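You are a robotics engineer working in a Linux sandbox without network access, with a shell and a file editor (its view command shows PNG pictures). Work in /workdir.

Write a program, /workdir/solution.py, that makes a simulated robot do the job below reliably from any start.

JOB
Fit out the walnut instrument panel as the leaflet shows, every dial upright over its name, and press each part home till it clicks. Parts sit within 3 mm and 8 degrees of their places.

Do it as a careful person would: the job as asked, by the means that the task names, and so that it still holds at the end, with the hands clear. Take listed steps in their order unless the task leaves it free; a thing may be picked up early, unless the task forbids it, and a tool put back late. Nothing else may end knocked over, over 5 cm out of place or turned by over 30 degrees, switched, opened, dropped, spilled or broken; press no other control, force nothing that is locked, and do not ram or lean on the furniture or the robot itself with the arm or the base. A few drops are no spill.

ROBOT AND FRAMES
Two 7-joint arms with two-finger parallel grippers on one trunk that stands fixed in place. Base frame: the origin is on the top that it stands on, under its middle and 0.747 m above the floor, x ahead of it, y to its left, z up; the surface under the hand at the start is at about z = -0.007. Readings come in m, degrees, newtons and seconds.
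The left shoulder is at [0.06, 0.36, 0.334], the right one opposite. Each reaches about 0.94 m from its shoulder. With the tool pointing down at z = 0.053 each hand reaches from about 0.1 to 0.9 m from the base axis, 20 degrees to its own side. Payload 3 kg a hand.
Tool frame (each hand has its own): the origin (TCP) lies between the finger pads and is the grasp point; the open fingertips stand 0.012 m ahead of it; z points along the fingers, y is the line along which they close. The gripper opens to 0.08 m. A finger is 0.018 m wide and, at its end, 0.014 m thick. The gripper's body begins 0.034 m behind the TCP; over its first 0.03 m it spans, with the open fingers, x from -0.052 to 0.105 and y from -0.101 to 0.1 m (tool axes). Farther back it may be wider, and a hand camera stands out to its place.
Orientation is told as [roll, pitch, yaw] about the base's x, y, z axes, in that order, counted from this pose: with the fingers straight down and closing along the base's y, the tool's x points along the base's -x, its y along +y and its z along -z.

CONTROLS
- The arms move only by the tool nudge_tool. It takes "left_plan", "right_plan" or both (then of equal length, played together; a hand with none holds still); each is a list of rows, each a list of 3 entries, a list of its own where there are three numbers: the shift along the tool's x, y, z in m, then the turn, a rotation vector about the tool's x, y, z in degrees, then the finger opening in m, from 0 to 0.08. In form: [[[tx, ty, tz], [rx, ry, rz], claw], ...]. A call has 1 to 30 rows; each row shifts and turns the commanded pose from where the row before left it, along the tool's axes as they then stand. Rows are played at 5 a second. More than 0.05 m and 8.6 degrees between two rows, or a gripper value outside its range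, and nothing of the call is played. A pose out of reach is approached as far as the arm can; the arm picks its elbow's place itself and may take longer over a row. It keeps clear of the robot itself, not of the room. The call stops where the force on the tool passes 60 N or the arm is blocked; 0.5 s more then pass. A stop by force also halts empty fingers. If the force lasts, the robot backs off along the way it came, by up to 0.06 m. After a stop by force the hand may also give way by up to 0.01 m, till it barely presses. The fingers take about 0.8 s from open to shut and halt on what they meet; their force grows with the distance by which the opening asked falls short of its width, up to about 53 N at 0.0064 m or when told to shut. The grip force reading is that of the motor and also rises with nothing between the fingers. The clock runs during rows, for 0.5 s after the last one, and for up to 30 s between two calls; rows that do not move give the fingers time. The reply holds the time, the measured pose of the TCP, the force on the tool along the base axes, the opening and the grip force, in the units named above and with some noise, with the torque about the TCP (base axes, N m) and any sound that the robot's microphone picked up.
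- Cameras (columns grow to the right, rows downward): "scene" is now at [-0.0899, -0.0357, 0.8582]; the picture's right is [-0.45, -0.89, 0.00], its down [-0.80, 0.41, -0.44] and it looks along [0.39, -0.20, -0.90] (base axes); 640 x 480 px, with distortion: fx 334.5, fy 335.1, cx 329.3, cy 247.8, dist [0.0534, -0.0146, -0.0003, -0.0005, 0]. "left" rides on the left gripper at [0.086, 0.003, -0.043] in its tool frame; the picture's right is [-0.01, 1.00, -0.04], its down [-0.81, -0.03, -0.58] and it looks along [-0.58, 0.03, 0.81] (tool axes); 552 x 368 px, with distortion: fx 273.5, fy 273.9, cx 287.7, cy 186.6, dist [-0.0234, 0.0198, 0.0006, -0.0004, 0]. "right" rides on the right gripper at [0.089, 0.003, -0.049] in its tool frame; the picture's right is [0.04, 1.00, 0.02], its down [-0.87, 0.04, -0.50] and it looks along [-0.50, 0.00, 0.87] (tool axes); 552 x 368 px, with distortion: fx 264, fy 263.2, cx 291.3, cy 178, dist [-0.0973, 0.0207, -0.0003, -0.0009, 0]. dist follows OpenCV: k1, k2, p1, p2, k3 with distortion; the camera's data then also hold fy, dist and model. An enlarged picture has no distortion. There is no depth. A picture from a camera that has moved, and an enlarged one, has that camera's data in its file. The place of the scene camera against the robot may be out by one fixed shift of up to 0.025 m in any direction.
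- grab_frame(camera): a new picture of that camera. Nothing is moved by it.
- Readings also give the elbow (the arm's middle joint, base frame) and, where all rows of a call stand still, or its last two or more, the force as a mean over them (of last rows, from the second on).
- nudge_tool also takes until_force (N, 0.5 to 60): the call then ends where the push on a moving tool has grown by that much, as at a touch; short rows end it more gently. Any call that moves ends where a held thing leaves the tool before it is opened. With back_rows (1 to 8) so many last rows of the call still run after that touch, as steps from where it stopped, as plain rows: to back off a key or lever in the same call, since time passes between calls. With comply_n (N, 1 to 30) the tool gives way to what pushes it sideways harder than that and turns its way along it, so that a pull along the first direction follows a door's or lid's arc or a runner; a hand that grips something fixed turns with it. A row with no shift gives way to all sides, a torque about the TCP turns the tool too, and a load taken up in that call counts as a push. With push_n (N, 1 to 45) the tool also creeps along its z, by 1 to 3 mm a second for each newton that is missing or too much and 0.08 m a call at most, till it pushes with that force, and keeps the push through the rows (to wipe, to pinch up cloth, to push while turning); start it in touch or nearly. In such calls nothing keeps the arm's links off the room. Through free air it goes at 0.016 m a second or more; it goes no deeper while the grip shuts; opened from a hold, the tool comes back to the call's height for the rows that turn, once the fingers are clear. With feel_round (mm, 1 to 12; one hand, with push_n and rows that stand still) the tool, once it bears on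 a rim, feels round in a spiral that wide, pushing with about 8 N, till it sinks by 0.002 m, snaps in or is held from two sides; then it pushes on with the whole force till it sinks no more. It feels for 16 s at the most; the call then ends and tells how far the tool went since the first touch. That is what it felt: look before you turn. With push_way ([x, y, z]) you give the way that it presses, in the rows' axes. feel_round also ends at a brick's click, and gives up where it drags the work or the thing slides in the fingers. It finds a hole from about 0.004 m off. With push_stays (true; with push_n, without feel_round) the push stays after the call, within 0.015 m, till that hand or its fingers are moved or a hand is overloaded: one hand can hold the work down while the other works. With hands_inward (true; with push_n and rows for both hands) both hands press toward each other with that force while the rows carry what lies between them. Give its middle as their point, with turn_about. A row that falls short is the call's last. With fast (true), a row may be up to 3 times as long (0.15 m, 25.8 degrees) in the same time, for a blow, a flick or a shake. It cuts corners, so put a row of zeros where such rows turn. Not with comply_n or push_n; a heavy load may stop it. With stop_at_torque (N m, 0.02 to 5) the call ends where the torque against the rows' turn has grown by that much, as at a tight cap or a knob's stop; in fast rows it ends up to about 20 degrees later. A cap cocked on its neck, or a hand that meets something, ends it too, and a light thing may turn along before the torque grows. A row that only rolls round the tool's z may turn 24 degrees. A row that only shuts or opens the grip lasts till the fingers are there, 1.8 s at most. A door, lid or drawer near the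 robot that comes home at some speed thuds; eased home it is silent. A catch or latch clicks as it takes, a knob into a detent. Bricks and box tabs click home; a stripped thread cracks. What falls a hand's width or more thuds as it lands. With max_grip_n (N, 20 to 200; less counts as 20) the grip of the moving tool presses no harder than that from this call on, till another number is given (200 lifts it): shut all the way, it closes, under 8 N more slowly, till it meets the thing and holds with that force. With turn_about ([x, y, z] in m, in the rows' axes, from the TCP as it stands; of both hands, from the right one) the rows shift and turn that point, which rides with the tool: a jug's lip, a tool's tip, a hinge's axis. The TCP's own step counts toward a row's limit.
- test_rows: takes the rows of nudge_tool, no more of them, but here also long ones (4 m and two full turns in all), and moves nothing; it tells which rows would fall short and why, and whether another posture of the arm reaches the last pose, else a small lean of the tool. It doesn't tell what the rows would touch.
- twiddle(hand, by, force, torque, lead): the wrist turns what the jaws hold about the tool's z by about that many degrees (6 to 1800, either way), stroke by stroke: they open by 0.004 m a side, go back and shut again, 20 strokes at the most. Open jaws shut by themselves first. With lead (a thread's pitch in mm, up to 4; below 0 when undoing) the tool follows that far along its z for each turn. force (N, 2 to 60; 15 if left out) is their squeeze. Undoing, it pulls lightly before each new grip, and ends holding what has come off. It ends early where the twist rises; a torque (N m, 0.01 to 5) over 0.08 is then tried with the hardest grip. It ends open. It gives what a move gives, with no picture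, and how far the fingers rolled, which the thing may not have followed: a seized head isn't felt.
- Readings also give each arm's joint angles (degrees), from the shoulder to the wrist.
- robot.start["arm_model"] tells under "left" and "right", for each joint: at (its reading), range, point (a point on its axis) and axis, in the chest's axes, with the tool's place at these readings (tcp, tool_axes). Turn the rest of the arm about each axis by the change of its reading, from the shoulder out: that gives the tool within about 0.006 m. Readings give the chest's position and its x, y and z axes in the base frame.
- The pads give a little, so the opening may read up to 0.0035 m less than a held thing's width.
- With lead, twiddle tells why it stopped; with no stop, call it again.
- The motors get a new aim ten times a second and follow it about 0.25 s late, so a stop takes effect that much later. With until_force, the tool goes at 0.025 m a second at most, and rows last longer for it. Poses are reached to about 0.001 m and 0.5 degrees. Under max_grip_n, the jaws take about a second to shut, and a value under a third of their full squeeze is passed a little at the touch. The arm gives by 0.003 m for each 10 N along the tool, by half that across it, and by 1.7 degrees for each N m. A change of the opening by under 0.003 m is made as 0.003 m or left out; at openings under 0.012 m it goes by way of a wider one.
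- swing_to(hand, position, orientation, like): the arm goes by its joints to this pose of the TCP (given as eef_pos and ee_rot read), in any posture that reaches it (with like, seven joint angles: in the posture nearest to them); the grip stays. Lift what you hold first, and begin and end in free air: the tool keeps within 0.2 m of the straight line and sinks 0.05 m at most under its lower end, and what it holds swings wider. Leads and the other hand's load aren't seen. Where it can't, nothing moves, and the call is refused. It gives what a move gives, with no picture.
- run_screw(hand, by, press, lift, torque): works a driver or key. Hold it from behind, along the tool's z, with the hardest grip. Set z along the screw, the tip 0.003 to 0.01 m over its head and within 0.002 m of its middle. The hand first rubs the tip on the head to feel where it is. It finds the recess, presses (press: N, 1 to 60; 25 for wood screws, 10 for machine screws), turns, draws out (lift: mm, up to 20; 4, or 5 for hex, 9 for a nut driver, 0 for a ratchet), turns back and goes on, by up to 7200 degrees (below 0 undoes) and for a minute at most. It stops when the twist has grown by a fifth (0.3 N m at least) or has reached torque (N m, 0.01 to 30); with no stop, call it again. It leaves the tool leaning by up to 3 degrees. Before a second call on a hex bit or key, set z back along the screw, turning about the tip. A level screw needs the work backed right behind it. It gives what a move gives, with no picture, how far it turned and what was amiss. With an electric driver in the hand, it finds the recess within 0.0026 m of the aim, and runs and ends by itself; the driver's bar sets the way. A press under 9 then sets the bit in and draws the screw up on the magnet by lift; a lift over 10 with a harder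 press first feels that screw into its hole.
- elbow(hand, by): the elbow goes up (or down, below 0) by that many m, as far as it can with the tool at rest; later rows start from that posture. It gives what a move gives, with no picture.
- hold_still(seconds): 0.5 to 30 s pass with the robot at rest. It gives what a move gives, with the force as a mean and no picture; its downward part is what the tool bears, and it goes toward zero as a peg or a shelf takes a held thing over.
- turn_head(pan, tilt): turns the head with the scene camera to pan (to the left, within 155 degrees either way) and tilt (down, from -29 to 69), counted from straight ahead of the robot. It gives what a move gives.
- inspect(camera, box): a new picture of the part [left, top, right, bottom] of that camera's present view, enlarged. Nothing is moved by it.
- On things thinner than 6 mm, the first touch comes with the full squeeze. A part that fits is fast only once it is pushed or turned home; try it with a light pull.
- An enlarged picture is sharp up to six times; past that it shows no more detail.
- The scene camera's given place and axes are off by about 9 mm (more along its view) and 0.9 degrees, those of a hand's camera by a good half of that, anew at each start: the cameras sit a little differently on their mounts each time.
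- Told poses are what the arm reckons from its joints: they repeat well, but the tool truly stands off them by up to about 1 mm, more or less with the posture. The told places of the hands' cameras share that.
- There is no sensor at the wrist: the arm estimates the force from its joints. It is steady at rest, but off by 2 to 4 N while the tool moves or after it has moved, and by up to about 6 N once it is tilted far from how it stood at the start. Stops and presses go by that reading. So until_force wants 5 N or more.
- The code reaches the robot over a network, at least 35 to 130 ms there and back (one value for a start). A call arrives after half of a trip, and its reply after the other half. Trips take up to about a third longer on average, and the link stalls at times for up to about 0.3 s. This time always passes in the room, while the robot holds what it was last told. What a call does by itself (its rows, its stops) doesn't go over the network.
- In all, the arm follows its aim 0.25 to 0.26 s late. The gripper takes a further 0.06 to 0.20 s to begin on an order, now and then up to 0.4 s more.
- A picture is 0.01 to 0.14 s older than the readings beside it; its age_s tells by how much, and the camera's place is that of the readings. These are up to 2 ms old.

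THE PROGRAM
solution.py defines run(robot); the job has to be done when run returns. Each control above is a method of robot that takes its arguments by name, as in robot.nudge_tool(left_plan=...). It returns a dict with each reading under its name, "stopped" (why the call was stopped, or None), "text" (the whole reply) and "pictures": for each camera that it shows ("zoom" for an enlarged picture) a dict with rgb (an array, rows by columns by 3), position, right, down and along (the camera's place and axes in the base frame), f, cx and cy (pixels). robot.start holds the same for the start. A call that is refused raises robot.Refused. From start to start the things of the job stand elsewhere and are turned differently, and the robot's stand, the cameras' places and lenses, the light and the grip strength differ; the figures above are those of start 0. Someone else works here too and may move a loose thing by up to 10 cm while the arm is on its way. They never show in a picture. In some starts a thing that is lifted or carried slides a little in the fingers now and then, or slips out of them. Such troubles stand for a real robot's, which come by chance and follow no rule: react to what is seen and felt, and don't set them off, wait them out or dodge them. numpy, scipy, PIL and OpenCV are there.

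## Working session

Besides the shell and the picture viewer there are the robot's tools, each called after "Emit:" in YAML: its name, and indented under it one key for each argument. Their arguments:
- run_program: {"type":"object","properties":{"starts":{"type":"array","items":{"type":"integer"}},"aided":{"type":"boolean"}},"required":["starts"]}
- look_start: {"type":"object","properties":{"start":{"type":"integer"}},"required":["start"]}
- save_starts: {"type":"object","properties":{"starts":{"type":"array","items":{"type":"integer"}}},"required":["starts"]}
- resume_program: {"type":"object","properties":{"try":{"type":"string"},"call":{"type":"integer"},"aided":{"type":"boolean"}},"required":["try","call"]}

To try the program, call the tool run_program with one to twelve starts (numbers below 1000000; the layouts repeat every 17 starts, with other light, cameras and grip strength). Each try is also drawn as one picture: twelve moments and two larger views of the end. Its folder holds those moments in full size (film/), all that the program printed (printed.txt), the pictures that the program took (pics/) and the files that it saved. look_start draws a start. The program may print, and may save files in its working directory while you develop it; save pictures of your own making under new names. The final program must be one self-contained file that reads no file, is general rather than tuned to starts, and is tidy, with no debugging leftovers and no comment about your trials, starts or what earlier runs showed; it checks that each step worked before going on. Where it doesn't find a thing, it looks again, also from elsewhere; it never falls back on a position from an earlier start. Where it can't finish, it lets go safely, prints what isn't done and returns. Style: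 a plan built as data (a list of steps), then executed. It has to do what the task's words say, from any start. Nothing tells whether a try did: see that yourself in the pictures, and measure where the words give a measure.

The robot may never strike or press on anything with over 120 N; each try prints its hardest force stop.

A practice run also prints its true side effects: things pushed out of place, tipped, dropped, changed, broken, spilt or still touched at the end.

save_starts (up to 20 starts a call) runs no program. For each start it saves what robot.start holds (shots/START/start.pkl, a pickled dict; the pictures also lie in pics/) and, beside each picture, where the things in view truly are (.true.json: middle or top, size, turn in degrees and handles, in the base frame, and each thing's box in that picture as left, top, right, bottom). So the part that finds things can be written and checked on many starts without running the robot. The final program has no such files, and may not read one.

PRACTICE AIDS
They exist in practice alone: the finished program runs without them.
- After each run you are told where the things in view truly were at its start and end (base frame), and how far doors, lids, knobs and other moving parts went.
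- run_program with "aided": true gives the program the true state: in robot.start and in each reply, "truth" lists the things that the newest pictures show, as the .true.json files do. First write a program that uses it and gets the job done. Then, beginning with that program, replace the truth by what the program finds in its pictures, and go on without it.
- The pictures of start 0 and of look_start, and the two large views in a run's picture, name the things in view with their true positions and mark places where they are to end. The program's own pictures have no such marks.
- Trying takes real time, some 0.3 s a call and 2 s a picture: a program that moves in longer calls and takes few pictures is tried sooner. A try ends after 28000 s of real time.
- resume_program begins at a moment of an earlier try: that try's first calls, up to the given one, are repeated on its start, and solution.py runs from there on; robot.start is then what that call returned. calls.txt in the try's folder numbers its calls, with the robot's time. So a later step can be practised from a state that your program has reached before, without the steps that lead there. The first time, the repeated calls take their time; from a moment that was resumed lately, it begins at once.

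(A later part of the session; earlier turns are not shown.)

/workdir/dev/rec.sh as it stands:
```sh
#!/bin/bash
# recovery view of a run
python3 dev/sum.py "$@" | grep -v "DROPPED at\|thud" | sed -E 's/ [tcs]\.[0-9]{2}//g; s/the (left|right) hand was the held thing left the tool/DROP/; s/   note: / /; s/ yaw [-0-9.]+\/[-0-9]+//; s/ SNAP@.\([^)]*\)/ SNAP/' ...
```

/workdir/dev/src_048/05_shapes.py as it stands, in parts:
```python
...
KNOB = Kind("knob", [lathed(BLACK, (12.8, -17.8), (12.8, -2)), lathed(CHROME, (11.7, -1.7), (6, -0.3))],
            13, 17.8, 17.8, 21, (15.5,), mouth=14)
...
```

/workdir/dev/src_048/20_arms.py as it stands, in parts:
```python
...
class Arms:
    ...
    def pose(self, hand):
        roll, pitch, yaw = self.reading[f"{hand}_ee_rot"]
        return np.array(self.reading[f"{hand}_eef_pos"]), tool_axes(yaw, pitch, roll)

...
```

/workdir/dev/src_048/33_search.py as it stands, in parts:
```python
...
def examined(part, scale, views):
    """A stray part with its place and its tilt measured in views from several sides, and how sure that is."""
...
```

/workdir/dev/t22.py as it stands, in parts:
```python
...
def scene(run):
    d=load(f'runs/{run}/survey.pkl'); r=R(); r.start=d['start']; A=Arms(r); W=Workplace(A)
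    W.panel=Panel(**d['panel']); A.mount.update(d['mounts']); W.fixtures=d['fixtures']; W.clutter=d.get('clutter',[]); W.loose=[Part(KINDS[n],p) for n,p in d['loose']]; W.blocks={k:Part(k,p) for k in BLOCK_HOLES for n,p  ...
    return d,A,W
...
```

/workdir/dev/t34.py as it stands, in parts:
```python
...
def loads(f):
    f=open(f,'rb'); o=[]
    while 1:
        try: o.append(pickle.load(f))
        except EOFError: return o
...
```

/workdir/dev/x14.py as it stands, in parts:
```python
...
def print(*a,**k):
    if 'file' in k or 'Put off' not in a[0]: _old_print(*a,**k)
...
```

```bash
cd /workdir && dev/rec.sh 051 | awk 'length($0)>0' | cut -c1-135 | grep -v "^   \*\(insert\|check_hold\)" | head -230
```

```text
# runs/051_start74
cal {'left': 134, 'right': 158} [310.4 179.7 62.9] -92.23 0.9741
fuel -152 L c5.1 g135/45
   !! DROP
 examine choke pull [479 481 25] 0 -> FOUND 0 0.91/0 0.91/0 0.91/0 0.91/0 TRUE cream choke pull d[0 1 24] tilt 0
 examine fuel gauge [604 469 13] 0 -> FOUND 0 0.75/0 0.75/0 0.75/0 0.75/0 TRUE fuel gauge d[-0 1 20] tilt 0 looked, missing []
fuel -152 L c5.9 g-60/-8 SNAP
oil -76 L c2.7 g150/8 SNAP
clock 0 L c4.9 g120/45 SNAP
water 76 L c2.8 g180/16
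   !! DROP
 examine water gauge [352 459 15] 0 -> FOUND 0 0.80/0 0.80/0 0.80/0 0.80/0 TRUE water gauge d[0 0 22] tilt 0 looked, missing []
water 76 L c3.4 g150/23 SNAP
volts 152 L c2.5 g120/8 [3.0 2.6 0][0 0 0] dial -5.0/0.60 [3.0 2.6 0][0 0 0] dial -5.0/0.60
   !! DROP
 examine volts gauge [452 290 21] 86 -> FOUND 82 0.79/82 0.79/82 0.79/82 0.79/82 TRUE volt gauge d[2 1 37] tilt 82 looked, missing []
volts 152 L RELAY c33.8 g0/-72
 tilt 82 -> 82, lean 10 -> 10 to [391 587 26]
 examine volts gauge [369 600 22] 82 -> FOUND 82 0.67/82 0.67/82 0.67/82 0.67/82 TRUE volt gauge d[1 -0 36] tilt 82
volts 152 L RELAY c23.3 g0/90/-180
 tilt 82 -> 96, lean 8 -> -6 to [497 -258 22]
 examine volts gauge [510 -281 25] 96 -> FOUND 84 0.60/84 0.60/84 0.60/84 0.60/84 TRUE volt gauge d[2 -0 33] tilt 82
volts 152 R RELAY c4.6 g0/-26
 tilt 84 -> 0, lean 58 -> -26 to [510 -280 45] !s1.6
 examine volts gauge [510 -280 19] 0 -> FOUND 0 0.80/0 0.80/0 0.80/0 0.80/0 TRUE volt gauge d[-0 -1 26] tilt 0
volts 152 R c0.6 g150/0 SNAP
green jewel -190 L c3.4 g0/23
   !! DROP
 examine green jewel [187 -118 18] 0 -> FOUND 77 0.92/77 0.92/77 0.92/77 0.92/77 TRUE green warning jewel d[1 9 27] tilt 77 looked, mis
green jewel -190 L RELAY c25.4 g0/-70
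 tilt 77 -> 80, lean 7 -> 10 to [446 -100 5]
 examine green jewel [430 -100 2] 80 -> FOUND 79 0.87/79 0.87/79 0.87/79 0.87/79 TRUE green warning jewel d[-2 -2 15] tilt 79
green jewel -190 L c2.2 g0/-58
 tilt 79 -> 0, lean 21 -> -58 to [310 365 89] SNAP
red jewel -114 L c4.2 g0/23 SNAP
blue jewel -38 L c2.0 g0/16
   !! DROP
 examine blue jewel [312 -23 71] 80 -> FOUND 80 0.87/80 0.87/80 0.87/80 0.87/80 TRUE blue warning jewel d[0 -0 15] tilt 79 looked, miss
blue jewel -38 R RELAY c6.6 g-0/-30
 tilt 80 -> 2, lean 50 -> -28 to [510 -279 27]
 examine blue jewel [510 -280 10] 2 -> FOUND 0 0.90/0 0.90/0 0.90/0 0.90/0 TRUE blue warning jewel d[0 -1 18] tilt 0
blue jewel -38 R c0.5 g0/0
   !! the blue jewel is not where it was
 examine blue jewel [575 -278 18] 0 -> FOUND 0 0.91/0 0.91/0 0.90/0 0.90/0 TRUE blue warning jewel d[2 -0 10] tilt 0 looked, missing []
blue jewel -38 R c0.5 g0/0 SNAP
yellow jewel 38 L c4.6 g0/-8 SNAP
orange jewel 114 L c0.3 g0/0 !c18.0 SNAP
green jewel 190 L c0.8 g0/0
   !! DROP
 examine green jewel [150 -168 18] 0 -> FOUND 0 0.94/0 0.94/0 0.93/0 0.93/0 TRUE green warning jewel d[-0 -0 37] tilt 0 looked, missing
green jewel 190 L c0.4 g0/0 SNAP
black rocker -114 L c4.4 g90/40
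   !! DROP
 examine black rocker [405 -162 10] 83 -> FOUND 82 0.64/82 0.64/82 0.64/82 0.64/82 TRUE black dash rocker d[-0 1 19] tilt 81 looked, mi
black rocker -114 L RELAY c9.1 g90/70
 tilt 82 -> 8, lean -12 -> 62 to [492 -280 28]
 examine black rocker [490 -280 11] 8 -> FOUND 0 0.76/0 0.76/0 0.76/0 0.76/0 TRUE black dash rocker d[-2 -0 16] tilt 0
black rocker -114 R c4.7 g90/35 SNAP
red rocker -57 R c1.8 g90/8 [-4.5 -4.5 0][0 0 -14.9] [-4.5 -4.5 0][0 0 -14.9] [-2.0 -1.9 0][0 0 -0.2] SNAP
black rocker 57 R c1.9 g0/0 !c9.4
black rocker 114 R RELAY c4.1 g0/0
black rocker 114 R c0.6 g90/0 SNAP
ferrule 0 L c2.9 g0/23
   !! DROP
 examine choke ferrule [278 292 72] 77 -> no 0.49/80 0.48/80 0.47/80 0.47/81 TRUE black dash rocker d[-15 1 3] tilt 0
 examine choke ferrule [491 442 47] 180 -> no 0.26/66 0.26/66 0.26/66 0.25/65 TRUE cream choke pull d[-12 40 2] tilt 0 looked, missing 
 examine choke ferrule [508 622 29] 0 -> no 0.28/90 0.28/90 0.25/90 0.17/0 TRUE cream choke pull d[-29 -140 20] tilt 0
 examine choke ferrule [702 371 4] 77 -> no 0.31/77 0.28/76 0.28/76 0.27/77 TRUE cream choke pull d[-223 111 45] tilt 0 looked, missing
 examine choke ferrule [711 337 7] 0 -> no  TRUE cream choke pull d[-232 145 42] tilt 0 looked, missing ['choke ferrule']
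 examine choke ferrule [57 442 29] 0 -> no  TRUE black dash rocker d[206 -149 46] tilt 0 looked, missing ['choke ferrule']
 examine choke ferrule [56 277 29] 0 -> no 0.33/73 0.32/74 0.31/75 0.31/77 TRUE black dash rocker d[207 16 46] tilt 0 looked, missing [
 examine choke ferrule [338 -35 72] 77 -> no 0.44/180 0.43/180 0.43/78 0.43/180 TRUE green warning jewel d[-42 30 4] tilt 0
 examine choke ferrule [673 -47 4] 77 -> no 0.28/82 0.26/79 0.26/80 0.26/79 TRUE volt gauge d[-323 77 68] tilt 0
 examine choke ferrule [388 -52 4] 77 -> no 0.38/78 0.38/78 0.38/77 0.37/70 TRUE volt gauge d[-38 82 68] tilt 0 looked, missing ['choke
 examine choke ferrule [54 -275 29] 0 -> no 0.33/80 0.32/76 0.32/79 0.31/79 TRUE green warning jewel d[242 270 47] tilt 0
 examine choke ferrule [179 -195 35] 180 -> no 0.23/66 0.23/67 0.22/66 0.19/69 TRUE green warning jewel d[117 190 41] tilt 0
 examine choke ferrule [201 -158 35] 180 -> no 0.18/74 0.18/73 0.18/74 0.16/64 TRUE green warning jewel d[95 153 41] tilt 0 looked, mis
   !! the choke ferrule cannot be found
pull 0 L c2.1 g0/23
   !! the choke pull does not lie in its seat
 examine choke pull [259 182 63] 0 -> FOUND 0 0.87/0 0.87/0 0.54/0 0.48/74 TRUE cream choke pull d[-2 1 16] tilt 8
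pull 0 R c0.5 g0/2
   !! the choke pull does not lie in its seat
 examine choke pull [259 182 63] 0 -> FOUND 0 0.92/0 0.92/0 0.60/0 0.56/0 TRUE cream choke pull d[0 0 14] tilt 0
pull 0 R c0.8 g0/6
   !! the choke pull does not lie in its seat
 examine choke pull [259 182 63] 0 -> FOUND 10 0.94/10 0.94/11 0.56/68 0.53/70 TRUE cream choke pull d[2 -3 16] tilt 11
pull 0 R c0.4 g0/-10
 tilt 10 -> 0, lean 0 -> -10 to [259 182 87] [0.3 0.1 -0.1][0 -2.4 0]
   !! the choke pull does not lie in its seat
 examine choke pull [259 182 63] 0 -> FOUND 11 0.95/11 0.95/11 0.60/0 0.58/0 TRUE cream choke pull d[2 2 17] tilt 11
pull 0 R c0.9 g0/-10
 tilt 11 -> 0, lean 1 -> -10 to [259 182 87] [-0.1 0.2 0.2][0 -3.6 0]
   !! the choke pull does not lie in its seat
 examine choke pull [259 182 63] 0 -> FOUND 0 0.88/0 0.88/0 0.88/0 0.56/0 TRUE cream choke pull d[-1 1 15] tilt 6
pull 0 R c0.5 g0/2
   !! the choke pull does not lie in its seat
 examine choke pull [259 182 63] 0 -> FOUND 0 0.88/0 0.88/0 0.53/0 0.48/76 TRUE cream choke pull d[-1 0 15] tilt 6
pull 0 R c0.8 g0/6
   !! the choke pull does not lie in its seat
 examine choke pull [259 182 63] 0 -> FOUND 0 0.91/0 0.91/0 0.91/0 0.58/0 TRUE cream choke pull d[0 -1 14] tilt 1
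pull 0 R c0.5 g0/2
   !! the choke pull does not lie in its seat
 examine choke pull [259 182 63] 0 -> FOUND 0 0.91/0 0.91/0 0.60/0 0.46/69 TRUE cream choke pull d[-1 -1 15] tilt 3
pull 0 R c0.8 g0/6
   !! the choke pull does not lie in its seat
 examine choke pull [259 182 63] 0 -> FOUND 0 0.59/0 0.58/0 0.58/0 0.58/0 TRUE cream choke pull d[2 3 17] tilt 13
pull 0 R c0.5 g0/2 [2.5 -1.6 0][0 0 0] [2.5 -1.6 0][0 0 0] [3.0 -3.3 0][0 0 0] [-1.5 0 -3.3][0 1.1 0] !c30.5
   !! the choke pull does not lie in its seat
 examine choke pull [259 182 63] 0 -> no 0.51/77 0.49/83 0.49/80 0.49/76 TRUE cream choke pull d[-2 2 17] tilt 11
 examine choke pull [258 180 87] 180 -> FOUND 70 0.57/70 0.56/72 0.55/74 0.55/75 TRUE cream choke pull d[-1 4 -7] tilt 11 looked, missi
pull 0 R c2.6 g180/50
 tilt 70 -> 0, lean -20 -> 50 to [259 182 87] [-2.3 1.3 0][0 0 0]
   !! the choke pull is not where it was
 examine choke pull [257 181 87] 180 -> FOUND 79 0.52/79 0.51/80 0.51/78 0.51/74 TRUE cream choke pull d[-0 3 -7] tilt 11 looked, missi
   test_rows: no right ["row 20 (row 20: the arm would meet the robot's body; short by 0.06 m and 0.0 degrees; another posture of the a
pull 0 R c6.4 g180/70
 tilt 79 -> 0, lean -9 -> 70 to [259 182 93] [0.5 -1.6 0][0 0 0]
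   !! the choke pull does not lie in its seat
 examine choke pull [259 182 63] 0 -> FOUND 81 0.80/81 0.80/81 0.80/81 0.79/81 TRUE cream choke pull d[17 -1 22] tilt 81
   !! the choke pull could not be brought into its seat
knob -174 L c3.8 g0/40
   !! DROP
 examine knob [258 180 75] 90 -> no 0.38/90 0.37/87 0.36/91 0.34/89 TRUE cream choke pull d[18 1 10] tilt 81
 examine knob [484 -36 7] 90 -> no 0.61/93 0.60/93 0.59/92 0.58/92 TRUE volt gauge d[-134 66 65] tilt 0 looked, missing ['choke ferrule
   *let_go 3147.7 l n12 [65.5 -26.6 179.2] [-32 12 0] e[15.9 -11.7 13.9] F[-0 2 3] w80.1/0   {'left hand out of reach, approached as fa
   *let_go 3148.7 l n7 [65.7 -26.8 179.2] [-32 12 0] e[16.1 -11.9 13.9] F[-1 2 3] w80.1/0   {'left hand out of reach, approached as far
   !! the left hand cannot reach that far
 examine knob [38 -6 7] 90 -> no 0.31/92 0.30/92 0.30/92 0.27/91 TRUE black dash rocker d[217 77 68] tilt 0 looked, missing ['choke fer
 examine knob [327 -246 3] 180 -> FOUND 86 0.82/86 0.82/86 0.63/85 0.46/82 TRUE green warning jewel d[-31 241 73] tilt 0 looked, missin
knob -174 R RELAY c5.6 g-0/-30
 tilt 86 -> 20, lean 56 -> -10 to [493 -280 15]
 examine knob [490 -280 6] 20 -> FOUND 0 0.71/0 0.71/0 0.71/0 0.71/0 TRUE green warning jewel d[-194 275 70] tilt 0
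knob -174 R c4.2 g0/35 [-0.1 0.3 1.4][0 0 0] [0.4 -0.3 -1.5][0 2.1 0] !c9.6
knob 174 R c0.8 g0/0 !c1.1 SNAP
# runs/051_start75
cal {'left': 189, 'right': 154} [329.9 9.5 63.8] -85.36 1.0118
fuel -152 L c1.3 g45/8
   !! DROP
 examine fuel gauge [373 368 13] 0 -> FOUND 0 0.78/0 0.78/0 0.78/0 0.78/0 TRUE fuel gauge d[-0 1 21] tilt 0 looked, missing []
fuel -152 L c1.4 g135/16 SNAP
oil -76 L c1.4 g-30/8 dial 105.0/0.21
   !! the oil gauge is not where it was
 examine oil gauge [657 315 17] 0 -> FOUND 0 0.76/0 0.76/0 0.76/0 0.76/0 TRUE oil gauge d[-1 1 25] tilt 0 looked, missing []
   !! no hand can bring the oil gauge to its seat
   !! no hand can bring the clock to its seat
water 76 L c0.7 g0/0 SNAP
volts 152 L c2.0 g-45/0 SNAP
oil -76 L RELAY c7.7 g120/-22 !s1.5
oil -76 L c0.9 g45/0 SNAP
   !! no hand can bring the clock to its seat
clock 0 L c9.7 g53/46
   !! DROP
 examine choke ferrule [240 385 29] 0 -> FOUND 0 0.80/0 0.79/0 0.79/0 0.79/0 TRUE cream choke pull d[38 17 21] tilt 0
 examine clock [287 342 20] 86 -> FOUND 83 0.73/83 0.73/83 0.73/83 0.73/83 TRUE dash clock d[-1 1 39] tilt 83 looked, missing []
clock 0 R RELAY c40.1 g-51/12/91
 tilt 83 -> 83, lean 40 -> 40 to [578 -382 25]
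   !! the fingers met something on their way to the clock
 examine clock [286 343 20] 86 -> FOUND 83 0.72/83 0.72/83 0.72/83 0.72/83 TRUE dash clock d[-0 0 39] tilt 83 looked, missing []
clock 0 L RELAY c41.6 g-50/12/91
 tilt 83 -> 83, lean 40 -> 40 to [415 432 25] [1.9 0 0][0 0 0] [1.9 0 0][0 0 0]
 examine clock [390 420 22] 83 -> FOUND 83 0.60/83 0.57/81 0.57/81 0.57/81 TRUE dash clock d[-2 -1 37] tilt 83
clock 0 L RELAY c8.2 g180/58
 tilt 83 -> 7, lean -25 -> 51 to [530 356 52]
 examine clock [530 360 24] 7 -> FOUND 0 0.82/0 0.82/0 0.82/0 0.82/0 TRUE dash clock d[-0 1 26] tilt 0
clock 0 L c1.3 g-128/2 [0.7 0 0][0 -2.1 0] SNAP
green jewel -190 R c1.7 g0/8 SNAP
red jewel -114 R c3.2 g0/23
   !! DROP
 examine red jewel [349 -361 18] 0 -> FOUND 68 0.88/68 0.88/68 0.88/68 0.87/68 TRUE red warning jewel d[-3 8 27] tilt 69 looked, missin
red jewel -114 R RELAY c38.7 g44/29/-90
 tilt 68 -> 68, lean 50 -> 50 to [556 -395 10] !s2.6
 examine red jewel [550 -380 3] 68 -> FOUND 79 0.88/79 0.88/79 0.88/79 0.88/79 TRUE red warning jewel d[-0 1 13] tilt 79
red jewel -114 R RELAY c5.4 g180/54
 tilt 79 -> 0, lean -25 -> 54 to [550 -380 27] !s2.6
 examine red jewel [550 -380 10] 0 -> FOUND 0 0.94/0 0.93/0 0.93/0 0.93/0 TRUE red warning jewel d[1 -0 17] tilt 0
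red jewel -114 R c0.4 g0/0 !c18.1 SNAP
blue jewel -38 R c4.1 g0/-22 [4.7 4.7 0][0 0 0] [4.7 4.7 0][0 0 0] [-4.7 4.1 0][0 0 0] [1.9 0.3 1.4][0 0.5 0] !c19.4 SNAP
yellow jewel 38 R c1.8 g0/8 [2.3 5.0 0][0 0 0] [2.3 5.0 0][0 0 0]
   !! DROP
 examine orange jewel [382 -390 18] 0 -> FOUND 0 0.84/0 0.84/0 0.83/0 0.83/0 TRUE orange warning jewel d[-1 5 18] tilt 0
 examine green jewel [343 -298 18] 0 -> FOUND 0 0.88/0 0.88/0 0.88/0 0.88/0 TRUE green warning jewel d[4 7 18] tilt 0
 examine yellow jewel [385 -325 18] 0 -> FOUND 0 0.89/0 0.88/0 0.88/0 0.88/0 TRUE yellow warning jewel d[1 0 38] tilt 0 looked, missing
yellow jewel 38 R c1.0 g0/8 SNAP
orange jewel 114 R c1.7 g0/8 SNAP
green jewel 190 L c1.0 g0/0
   !! DROP
 examine green jewel [347 -113 72] 80 -> FOUND 81 0.84/81 0.84/81 0.84/81 0.84/81 TRUE green warning jewel d[0 1 16] tilt 81 looked, mi
green jewel 190 L RELAY c37.4 g83/31/-86
 tilt 81 -> 81, lean 10 -> 10 to [391 403 4]
 examine green jewel [390 420 1] 81 -> FOUND 80 0.90/80 0.90/80 0.90/80 0.90/80 TRUE green warning jewel d[2 0 15] tilt 79
green jewel 190 L c3.9 g0/-26
 tilt 80 -> 0, lean 54 -> -26 to [337 -183 91] SNAP
black rocker -114 R c0.0 g90/0 !c10.8
red rocker -57 R RELAY c5.7 g-90/23
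 examine red rocker [530 -440 9] 0 -> FOUND 0 0.79/0 0.78/0 0.78/0 0.78/0 TRUE red dash rocker d[4 -0 17] tilt 0
red rocker -57 R c0.4 g90/0 SNAP
black rocker 57 R c0.3 g90/0
   !! DROP
 examine black rocker [467 -301 3] 83 -> FOUND 82 0.64/82 0.64/82 0.64/82 0.64/82 TRUE black dash rocker d[1 1 15] tilt 82 looked, miss
black rocker 57 R RELAY c6.6 g180/70
 tilt 82 -> 8, lean -12 -> 62 to [530 -398 27]
 examine black rocker [530 -400 10] 8 -> FOUND 0 0.81/0 0.81/0 0.81/0 0.81/0 TRUE black dash rocker d[-0 -3 16] tilt 0
black rocker 57 R c0.2 g90/0 [-0.4 -0.1 -1.6][0 0.6 0] SNAP
black rocker 114 R c2.8 g90/0 SNAP
ferrule 0 L c5.8 g0/45
   !! DROP
 examine choke ferrule [60 273 29] 0 -> no 0.35/76 0.33/77 0.31/75 0.31/77 TRUE cream choke pull d[218 129 21] tilt 0
 examine choke ferrule [285 280 2] 77 -> FOUND 77 0.93/77 0.93/77 0.93/77 0.93/77 TRUE green warning jewel d[22 -79 76] tilt 0 looked, 
   test_rows: no right ['row 9, 11 (row 9: the arm is stretched; short by 0.003 m and 2.0 degrees; another posture of the arm reaches t
   test_rows: no right ['row 9, 11 (row 9: the arm is stretched; short by 0.004 m and 3.0 degrees; another posture of the arm reaches t
   !! no hand can bring the choke ferrule to its seat
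   test_rows: no right ['row 9, 11 (row 9: the arm is stretched; short by 0.003 m and 2.0 degrees; another posture of the arm reaches t
   test_rows: no right ['row 9, 11 (row 9: the arm is stretched; short by 0.004 m and 3.0 degrees; another posture of the arm reaches t
   !! no hand can bring the choke ferrule to its seat
   test_rows: no right ['row 9, 11 (row 9: the arm is stretched; short by 0.003 m and 2.0 degrees; another posture of the arm reaches t
   test_rows: no right ['row 9, 11 (row 9: the arm is stretched; short by 0.004 m and 3.0 degrees; another posture of the arm reaches t
   !! no hand can bring the choke ferrule to its seat
   test_rows: no right ['row 9, 11 (row 9: the arm is stretched; short by 0.003 m and 2.0 degrees; another posture of the arm reaches t
   test_rows: no right ['row 9, 11 (row 9: the arm is stretched; short by 0.004 m and 3.0 degrees; another posture of the arm reaches t
   !! no hand can bring the choke ferrule to its seat
pull 0 L c3.0 g0/40
   !! DROP
 examine choke pull [433 185 25] 0 -> no 0.45/0 0.44/0 0.44/0 0.44/0 TRUE fuel gauge d[-69 -18 49] tilt 0
 examine choke pull [282 132 72] 78 -> no 0.47/86 0.46/87 0.46/87 0.46/83 TRUE black dash rocker d[-15 -11 5] tilt 0
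 examine choke pull [306 152 72] 78 -> FOUND 88 0.80/88 0.80/88 0.80/88 0.80/88 TRUE cream choke pull d[0 0 19] tilt 90 looked, missing
pull 0 R RELAY c36.3 g-46/64/130
 tilt 88 -> 88, lean 20 -> 20 to [549 -385 4]
 examine choke pull [530 -400 3] 88 -> FOUND 77 0.72/77 0.71/77 0.71/77 0.71/77 TRUE cream choke pull d[-7 -0 19] tilt 77
pull 0 R c1.5 g0/-34
```

```bash
cd /workdir; dev/rec.sh 051 | tail -14 | cut -c1-150; cat dev/t34.py; cat dev/t39.py; cat dev/t22.py | head -30; grep -n "note: examine" runs/051_start74/log.txt | cut -c1-70 | awk '{print NR-1, $0}' | sed -n 15,20p
```

```text
   !! the choke pull does not lie in its seat
 examine choke pull [276 5 65] 0 -> FOUND 12 0.90/12 0.90/9 0.90/13 0.49/0 TRUE cream choke pull d[4 2 16] tilt 13
   !! the choke pull could not be brought into its seat
knob -174 R c0.5 g0/0 [4.7 0.7 0][0 0 0]
   !! the knob is not where it was
 examine knob [503 -286 2] 0 -> FOUND 0 0.69/0 0.69/0 0.69/0 0.68/0 TRUE volt gauge d[-114 146 72] tilt 0 looked, missing []
knob -174 R c0.3 g0/0
   !! DROP
 examine knob [299 -53 77] 90 -> no 0.55/96 0.55/96 0.55/96 0.55/85 TRUE black dash rocker d[-18 1 0] tilt 0
 examine knob [303 -110 77] 90 -> no 0.52/93 0.52/92 0.51/92 0.51/93 TRUE black dash rocker d[-17 1 0] tilt 0
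 examine knob [348 -339 34] 90 -> no 0.12/86 0.11/84 0.11/97 0.10/98 TRUE green warning jewel d[-11 157 44] tilt 0 looked, missing ['knob'] looked, mi
 examine knob [517 -141 1] 180 -> FOUND 84 0.78/84 0.78/84 0.78/84 0.77/84 TRUE volt gauge d[-128 1 73] tilt 0 looked, missing []
knob -174 R c0.5 g0/0 SNAP
   !! no hand can bring the knob to its seat
# usage: t34.py run index... : the views of an examine, with the best fit drawn
import sys; _a=sys.argv[1:]; sys.argv=['']
exec(open('/workdir/dev/t22.py').read())
def loads(f):
    f=open(f,'rb'); o=[]
    while 1:
        try: o.append(pickle.load(f))
        except EOFError: return o
_E=[]; _old=examined
def examined(*a):
    r=_old(*a); _E.append(r); return r
def tilt(p): return np.degrees(np.arccos(np.clip(p.pose[1][2,2],-1,1)))
def overlay(v,p,scale,gain=1.3):
    im=np.clip(v.rgb*gain,0,255).astype(np.uint8)
    if p:
        for q in v.project(visible_outline(p.kind.pieces,p.pose,scale,v)[:,:3]): cv2.circle(im,tuple(int(round(c)) for c in q),1,(255,0,0),-1)
    return im
if __name__=='__main__' and _a:
    run=_a[0]; X=loads(f'runs/{run}/examined.pkl'); W=scene(run)[2]; ims=[]
    for i in map(int,_a[1:]):
        x=X[i]; _E.clear(); V=[mk(v) for v in x['views']]
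        for v in V: v.room=W.room_without(*W.loose)
        p=recognised(Part(KINDS[x['kind']],x['guess']),V,W.panel,W.supports())
        print(i,x['kind'],'FOUND' if p else 'no',' '.join('%.2f/%.0f/%.0f/%s'%(s,tilt(q),bearing(q.pose[1][:,2]),'xy'[int(abs(q.pose[1][2,1])>.5)]) for q,s in _E))
        b=max(_E,key=lambda e:e[1])[0]
        ims+=[overlay(v,p or b,W.panel.scale) for v in V]
    put('a',cv2.resize(tile(ims,4),None,fx=.5,fy=.5,interpolation=cv2.INTER_AREA))
import sys; sys.argv=['']
exec(open('/workdir/dev/t38.py').read())
def cases():
    run='047_start61'; X=loads(f'runs/{run}/examined.pkl')
    for i in (11,13):
        d,A,W=scene(run)
        for k,s,n in STEPS[:15]: W.note_fitted(next(p for p in W.loose if p.kind is k),s)
        q=Part(KINDS[X[i]['kind']],X[i]['found']); W.loose=[q]; yield i,(run,A,W,q,CHOKE_SEAT)
    for s in (6,34,84,100,101,110,128,133,145,157,160,164): yield s,case(s)
if __name__=='__main__':
  for s,(run,A,W,q,seat) in cases():
    Pl=Planner(A,W.room_without(q),W.panel,q.kind,True); rng=np.random.default_rng(0); ok=[]; t0=time.time(); body=q.body(W.panel.scale); n=0
    for _ in range(6000):
        yaw,lean,roll=rng.uniform([0,-25,-25],[360,62,25]); axes=tool_axes(yaw+W.panel.yaw,lean,roll)
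        width=round(2*np.abs((body-q.middle)@axes[:,1]).max(),3)
        if width+TO_LET_GO>OPEN: continue
        dx=rng.uniform(-.005,.005)
        g=Pl.low_grip(Pl.hand('left',width+TO_LET_GO),q,q.middle+dx*axes[:,0],axes)
        if g:
            n+=1
            for h in HANDS:
                c=Pl.hand(h,width+TO_LET_GO).strain(Pl.room,composed(q.pose,g))
                if c<np.inf: ok.append((abs(roll),h[0],int(yaw),int(lean),int(roll),int(dx*1000),int(c)))
    print(s,q.kind.name,W.panel.local(q.middle).round(),n,len(ok),[o[1:] for o in sorted(ok)[:2]],'%.0fs'%(time.time()-t0),flush=True)
# usage: t22.py run hand x y z yaw pitch ... : orthophoto + height map + hand footprint
exec(open('/workdir/dev/lib.py').read())
KINDS={k.name:k for ks in LAID_OUT.values() for k in ks}
class R: pass
def scene(run):
    d=load(f'runs/{run}/survey.pkl'); r=R(); r.start=d['start']; A=Arms(r); W=Workplace(A)
    W.panel=Panel(**d['panel']); A.mount.update(d['mounts']); W.fixtures=d['fixtures']; W.clutter=d.get('clutter',[]); W.loose=[Part(KINDS[n],p) for n,p in d['loose']]; W.blocks={k:Part(k,p) for k in BLOCK_HOLES for n,p in d.get('blocks',[]) if n==k.name}; W.room=W.room_without()
    return d,A,W
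def picture(run,hand,pose,half=0.25):
    d,A,W=scene(run); P=W.panel; c=pose[0]
    g=level_grid((c[0]-half,c[0]+half),(c[1]-half,c[1]+half),P.table,MM)
    im=ortho([mk(v) for v in d['views']],g)*1.3
    h=(W.room.layers[0][W.room.cells(g.reshape(-1,3))].reshape(g.shape[:2])-P.table)
    hm=cv2.applyColorMap(np.clip(h*1200,0,255).astype(np.uint8),cv2.COLORMAP_TURBO)[...,::-1].astype(float)
    H=Hand(A,hand,0.04); post=H.limb.posture(pose)
    for p in H.bulk(pose,post)[::3]:
        i,j=((p-g[0,0])[:2]/MM).astype(int)
        if 0<=i<len(g) and 0<=j<g.shape[1]: im[i,j]=hm[i,j]=(255,255,255)
    for p in d['points']:
        i,j=((p-g[0,0])[:2]/MM).astype(int)
        if 0<=i<len(g) and 0<=j<g.shape[1]: hm[i,j]=cv2.applyColorMap(np.uint8([[np.clip((p[2]-P.table)*1200,0,255)]]),cv2.COLORMAP_TURBO)[0,0,::-1]*0.7
    return [im[::-1,::-1],hm[::-1,::-1]]
if __name__=='__main__' and len(sys.argv)>3:
    a=sys.argv[1:]; ims=[]
    for k in range(0,len(a),7):
        v=list(map(float,a[k+2:k+7])); ims+=picture(a[k],a[k+1],(np.array(v[:3])*MM,tool_axes(*v[3:])))
    put('a',tile(ims,2))
14 780:   note: examine black rocker [490 -280 11] 8 -> FOUND 0 0.76/0 0.
15 943:   note: examine choke ferrule [278 292 72] 77 -> no 0.49/80 0.48/
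16 951:   note: examine choke ferrule [491 442 47] 180 -> no 0.26/66 0.26
17 967:   note: examine choke ferrule [508 622 29] 0 -> no 0.28/90 0.28/9
18 971:   note: examine choke ferrule [702 371 4] 77 -> no 0.31/77 0.28/7
19 979:   note: examine choke ferrule [711 337 7] 0 -> no  TRUE cream cho
```

```bash
cd /workdir && python3 dev/t34.py 051_start74 15
```

```text
15 choke ferrule no 0.21/78/106/x 0.39/79/177/x 0.38/79/-2/x 0.25/180/-64/x 0.26/77/25/x 0.23/78/-154/x 0.21/77/136/x 0.25/0/-6/x 0.25/80/-42/x 0.27/77/88/x 0.37/83/178/x 0.39/79/-2/x 0.26/77/24/x 0.39/80/-2/x 0.41/86/178/x 0.38/80/-2/x
```

View /workdir/v/a.png

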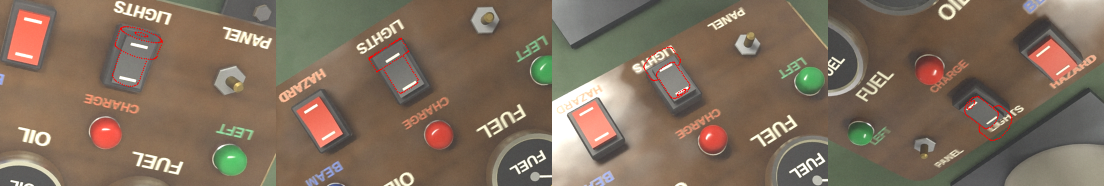

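View /workdir/runs/051_start75/film.png

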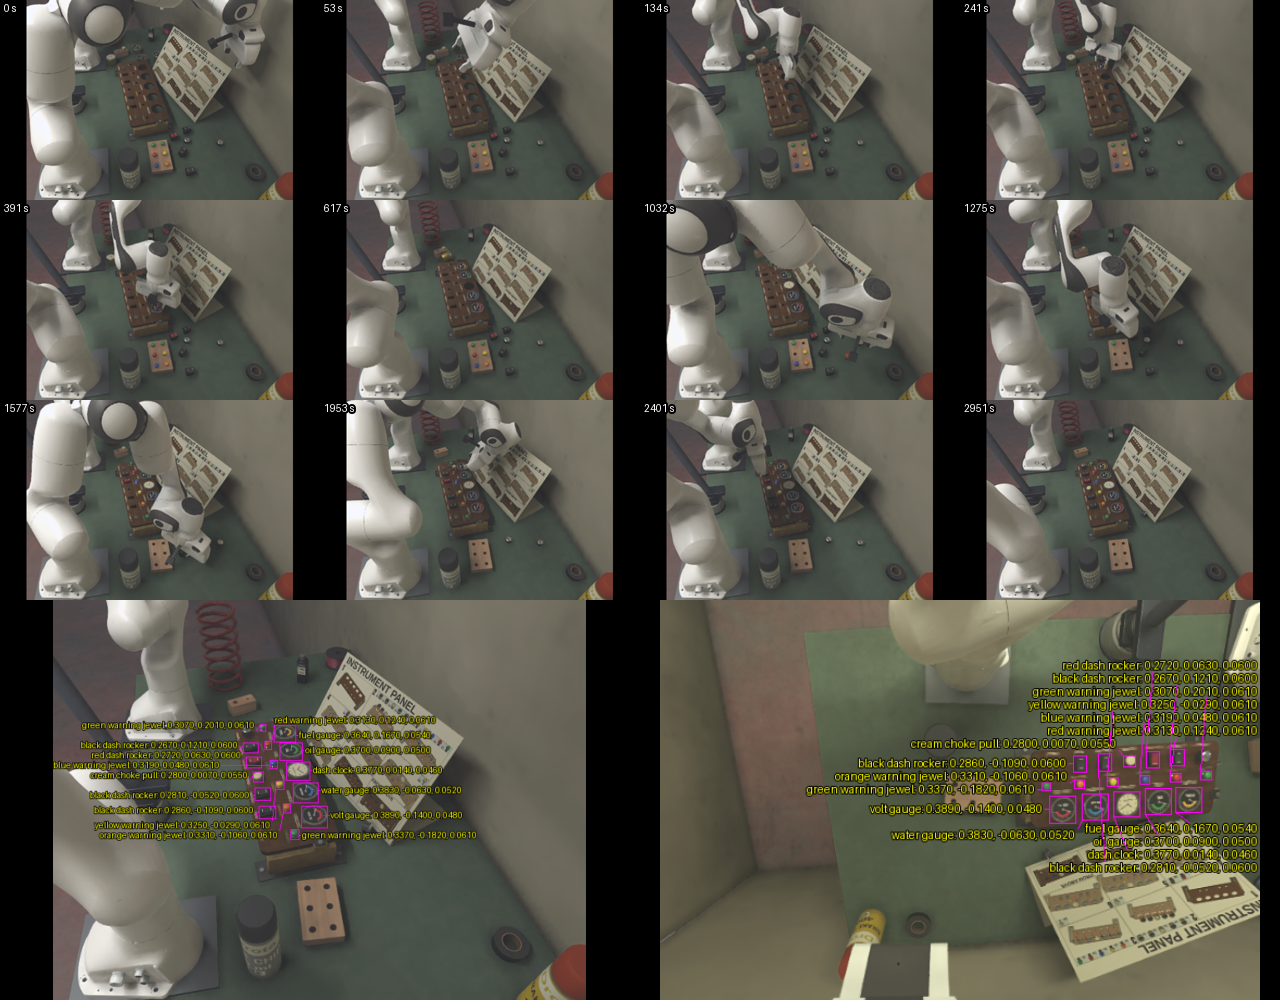

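```bash
cd /workdir && tail -32 runs/051_start75/log.txt | cut -c1-260 | grep -v "^   [0-9]"; cat dev/t24.py; cat dev/t26.py; cat dev/t38.py
```

```text
== knob (-174, -53) right direct cost 0.5 grip [0 0 0] spin 195 from [502 -286 11] width 25.9
  take
   measure take [-0.1 0.1 0.0] [0.0 0.0 -0.0] share 0.67 TRUE volt gauge d[-113 146 63] yaw -85.0/-88 tilt 0
   measure take [-0.1 0.1 0.0] [0.0 0.0 -0.0] share 0.67 TRUE volt gauge d[-113 146 63] yaw -85.0/-88 tilt 0
   measure take [0.3 -0.0 0.0] [0.0 0.0 -0.0] share 0.70 TRUE volt gauge d[-113 146 63] yaw -85.0/-88 tilt 0
   measure take [0.2 -0.0 0.2] [0.0 0.0 -0.0] share 0.59 TRUE volt gauge d[-113 146 63] yaw -85.0/-88 tilt 0
  insert
   elbow off 0.14 [-58.8 -38.4 127.4 119.1  44.5  44.6 -24.1]
  check_hold
   measure check_hold [-0.0 -0.1 0.0] [-0.0 -0.0 0.0] share 0.49 TRUE green warning jewel d[46 22 -37] yaw -85.0/65 tilt 0
   measure check_hold [-0.3 -0.1 0.2] [-0.0 -0.1 0.0] share 0.49 TRUE green warning jewel d[46 22 -37] yaw -85.0/65 tilt 0
  let_go
  press
!! TROUBLE no hand can bring the knob to its seat
!! TROUBLE no hand can bring the knob to its seat
!! TROUBLE no hand can bring the knob to its seat
!! TROUBLE no hand can bring the knob to its seat
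   elbow off 0.19 [-108.2   41.5  143.5   80.3  -18.8  146.9   30.9]
# offline planner check on the surveys of real runs
import sys; _a=sys.argv[1:]; sys.argv=['']
exec(open('/workdir/dev/t22.py').read())
def tag(g):
    y,p,r=tool_angles(g.hold.grip[1]); sk=wrap(g.spin,g.part.kind.symmetry or 15)
    return '%s%d%s%s:%.1f'%(g.hand[0].upper()+('t%d/'%round(y) if g.part.kind.symmetry==180 else ''),round(p),'r%d'%round(r) if abs(r)>1 else '','s%d'%sk if sk else '',g.cost)
def old(L):
    d=survey(L);P=d['panel']; r=R(); r.start=d['start']; A=Arms(r); W=Workplace(A); W.panel=P
    KN=dict(KINDS,**{k.name:k for k in BLOCK_HOLES})
    for n,p in load(f'v/parts{L}.pkl'):
        if 'block' in n: W.blocks[KN[n]]=Part(KN[n],p)
        else: W.loose.append(Part(KN[n],p))
    W.furnish(load(f'v/pts{L}.pkl'),d['wide']['left']+d['wide']['right']); return d,A,W
Handling.in_reach=lambda s:True
for run in _a:
    d,A,W=scene(run) if '_' in run else old(int(run)); F=Fitter(A.robot); F.arms,F.place=A,W; out=[]; t0=time.time()
    for st in make_plan()[1:]:
        kind,seat=st.arguments
        if not any(p.kind is kind for p in W.loose): out.append('MISSING '+kind.name); continue
        try:
            H=F.choose(kind,seat); direct=H.way.seat; part=H.part
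            if H.way.cost>5 or not direct: out.append('%s %s%s'%(kind.name.split()[-1],'' if direct else 'relay ',tag(H.way)))
        except Trouble:
            part=[p for p in W.loose if p.kind is kind][0]; out.append('NONE!! %s %s'%(kind.name,part.pose[0].round(3)))
        W.loose.remove(part); W.fitted[kind,seat]=Part(kind,seat_pose(kind,seat,W.panel))
    print(run,'%.0fs'%(time.time()-t0),'; '.join(out),flush=True)
# why is a pick impossible: t26.py run kindname hand
import sys; _a=sys.argv[1:]; sys.argv=['']
exec(open('/workdir/dev/t22.py').read())
d,A,W=scene(_a[0]); kind=KINDS[_a[1]]; name=_a[2]; P=W.panel
part=[p for p in W.loose if p.kind is kind][int(_a[3]) if len(_a)>3 else 0]; room=W.room_without(part)
seat=[s for ks,ss in LEAFLET for k,s in zip(ks,ss) if k is kind][0]
def why(H,pose):
    r=apart(H.limb.flange(pose),H.limb.shoulder)
    if r<=.285: return '  <'
    if r>=.78: return '  >'
    po=H.limb.posture(pose)
    if po is None: return '  p'
    s=H.limb.slack(po[2])
    if s[6]<12: return '  7'.replace('7','j')
    if s[3:].min()<5: return ' J%d'%(4+s[3:].argmin())
    if np.isinf(room.crowding(moved(H.points,pose))): return '  h'
    if np.isinf(room.crowding(H.bulk(pose,po))): return '  f'
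    return '%3d'%round(H.strain(room,pose))
H=Hand(A,name,2*kind.radius*P.scale*MM+TO_TAKE)
for title,pose in (('pick',part.pose),('seat',seat_pose(kind,seat,P))):
    print(title,pose[0].round(3)); print('    '+''.join('%3d'%(y//10) for y in range(-180,180,10)))
    for lean in eval(os.environ.get("LEANS","(-22,-15,-8,0,8,16,23,30,40,45,52,60)")):
        print('%3d '%lean+''.join(why(H,composed((pose[0],np.eye(3)),grip_at(kind.holds[0]*P.scale*MM,y,lean))) for y in range(-180,180,10)))
# Monte Carlo: can a dropped part be taken again?  usage: seed count
import sys; _r=sys.argv[1:]; sys.argv=['']
exec(open('/workdir/dev/t34.py').read())
RUNS=[d.split('/')[1] for d in sorted(glob.glob('runs/04[13]_start*'))]
STEPS=[(k,s,n) for n,(ks,ss) in enumerate(LEAFLET) for k,s in zip(ks,ss)]
_S={}
def case(seed):
    rng=np.random.default_rng(seed); run=RUNS[seed//12%17]
    if run not in _S: _S.clear(); _S[run]=scene(run); _S['loose']=list(_S[run][2].loose)
    d,A,W=_S[run]; W.loose=list(_S['loose']); W.fitted={}; P=W.panel
    w=np.array([3]*5+[1]*14,float); i=rng.choice(19,p=w/w.sum()); kind,seat,stage=STEPS[i]
    part=[p for p in W.loose if p.kind is kind][-1]; W.loose.remove(part)
    def fit(k,s): 
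        p=next(p for p in W.loose if p.kind is k); W.loose.remove(p); W.fitted[k,s]=Part(k,seat_pose(k,s,P))
    for k,s,n in STEPS[:i]: fit(k,s)
    room=W.room_without()
    while 1:
        t=np.clip(rng.uniform(-.3,1.3),0,1); spot=part.pose[0]*(1-t)+P.at(*seat)*t+rng.normal(0,.035,3)
        r=rng.random(); g=kind.rests[0] if r<.3 and kind.topples>18 else kind.rests[-1] if r<.4 and kind not in JEWELS else kind.rests[1]
        spot[2]=P.origin[2] if P.covers(spot) else P.table
        q=Part(kind,kind.resting(spot,turn_z(P.yaw)@g[rng.integers(len(g))],P.scale)); b=q.body(P.scale); b=q.middle+(b-q.middle)*.85
        if room.depths(np.vstack([b,(b+q.middle)/2]))[0]<0.001: break
    for k,s,n in STEPS[i+1:]:
        if n==stage and apart(P.at(*s),q.middle)>(k.radius+kind.length*.7)*MM: fit(k,s)
    W.loose.append(q); W.room=W.room_without()
    return run,A,W,q,seat
if __name__=='__main__' and _r:
  for seed in range(int(_r[0]),int(_r[0])+int(_r[1])):
    run,A,W,q,seat=case(seed); Pl=Planner(A,W.room_without(q),W.panel,q.kind,True); t0=time.time()
    w=Pl.to_seat(q,seat) or Pl.to_table(q,seat)
    print(seed,run[9:],q.kind.name,'tilt %.0f'%tilt(q),W.panel.local(q.middle).round(),'%.0fs'%(time.time()-t0),'NONE' if not w else ('seat' if w[0].seat else 'rough' if w[0].hold.rough else 'to%.0f'%tilt(Part(q.kind,w[0].goal)))+' %.0f'%w[0].cost,flush=True)
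```

View /workdir/runs/051_start74/film.png

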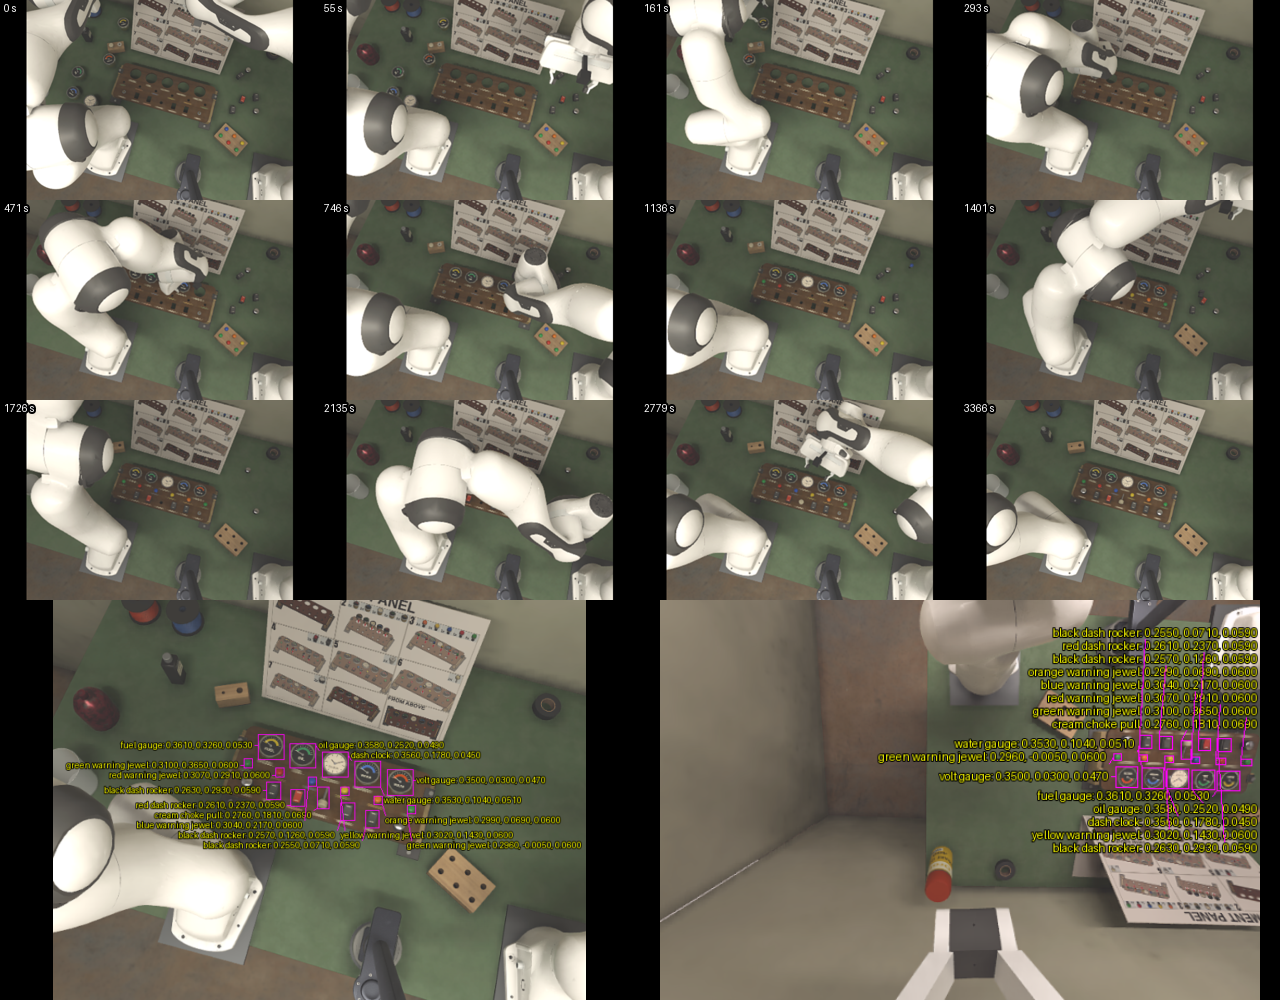

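```bash
cd /workdir && python3 dev/t24.py 051_start75; cat > dev/t40.py <<'EOF'
import sys; sys.argv=['']
exec(open('/workdir/dev/t38.py').read())
run='051_start75'; d,A,W=scene(run)
print([(p.kind.name,p.pose[0].round(3)) for p in W.loose if p.kind is KNOB])
X=loads(f'runs/{run}/examined.pkl')
for i,x in enumerate(X):
    if x['found'] is not None and x['kind'] in('knob','choke ferrule'): print(i,x['kind'],x['found'][0].round(3),x['found'][1][:,2].round(2))
EOF
python3 dev/t40.py; grep -n "knob" runs/051_start75/log.txt | cut -c1-260
```

```text
051_start75 33s clock L46:9.8; rocker relay Rt0/-6s-11:5.2
[('knob', array([ 0.494, -0.287,  0.01 ])), ('knob', array([ 0.631, -0.323,  0.01 ]))]
2 choke ferrule [0.238 0.39  0.043] [-0.  0.  1.]
19 choke ferrule [0.286 0.267 0.006] [ 0.15 -0.96  0.22]
34 knob [ 0.502 -0.286  0.011] [ 0. -0.  1.]
38 knob [ 0.525 -0.148  0.007] [ 0.74 -0.66  0.11]
597:   looked round [375 -288 170] [('black rocker', '[459 -343 26]'), ('red rocker', '[440 -264 26]'), ('black rocker', '[506 -240 26]'), ('knob', '[494 -287 10]'), ('orange jewel', '[381 -385 36]'), ('green jewel', '[347 -291 36]'), ('yellow jewel', '[386 -3
1367:== knob (-174, -53) right direct cost 0.5 grip [0 0 0] spin 165 from [494 -287 10] width 25.9
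1371:!! TROUBLE the knob is not where it was
1383:   note: examine knob [503 -286 2] 0 -> FOUND 0 0.69/0 0.69/0 0.69/0 0.68/0 TRUE volt gauge d[-114 146 72] yaw -85.0/-85 tilt 0
1384:   looked round [494 -287 2] [('knob', '[631 -323 10]'), ('knob', '[502 -286 11]')] missing []
1385:== knob (-174, -53) right direct cost 0.3 grip [0 0 0] spin 150 from [631 -323 10] width 25.9
1412:   note: examine knob [299 -53 77] 90 -> no 0.55/96 0.55/96 0.55/96 0.55/85 TRUE black dash rocker d[-18 1 0] yaw 95.0/5 tilt 0
1417:   note: examine knob [303 -110 77] 90 -> no 0.52/93 0.52/92 0.51/92 0.51/93 TRUE black dash rocker d[-17 1 0] yaw -85.0/-175 tilt 0
1424:   note: examine knob [348 -339 34] 90 -> no 0.12/86 0.11/84 0.11/97 0.10/98 TRUE green warning jewel d[-11 157 44] yaw -44.0/-5 tilt 0
1425:   looked round [498 -141 142] [('knob', '[502 -286 11]')] missing ['knob']
1430:   looked round [498 -141 142] [('knob', '[502 -286 11]')] missing ['knob']
1443:   note: examine knob [517 -141 1] 180 -> FOUND 84 0.78/84 0.78/84 0.78/84 0.77/84 TRUE volt gauge d[-128 1 73] yaw -85.0/95 tilt 0
1445:== knob (-174, -53) right direct cost 0.5 grip [0 0 0] spin 195 from [502 -286 11] width 25.9
1471:!! TROUBLE no hand can bring the knob to its seat
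1472:!! TROUBLE no hand can bring the knob to its seat
1473:!! TROUBLE no hand can bring the knob to its seat
1474:!! TROUBLE no hand can bring the knob to its seat
```

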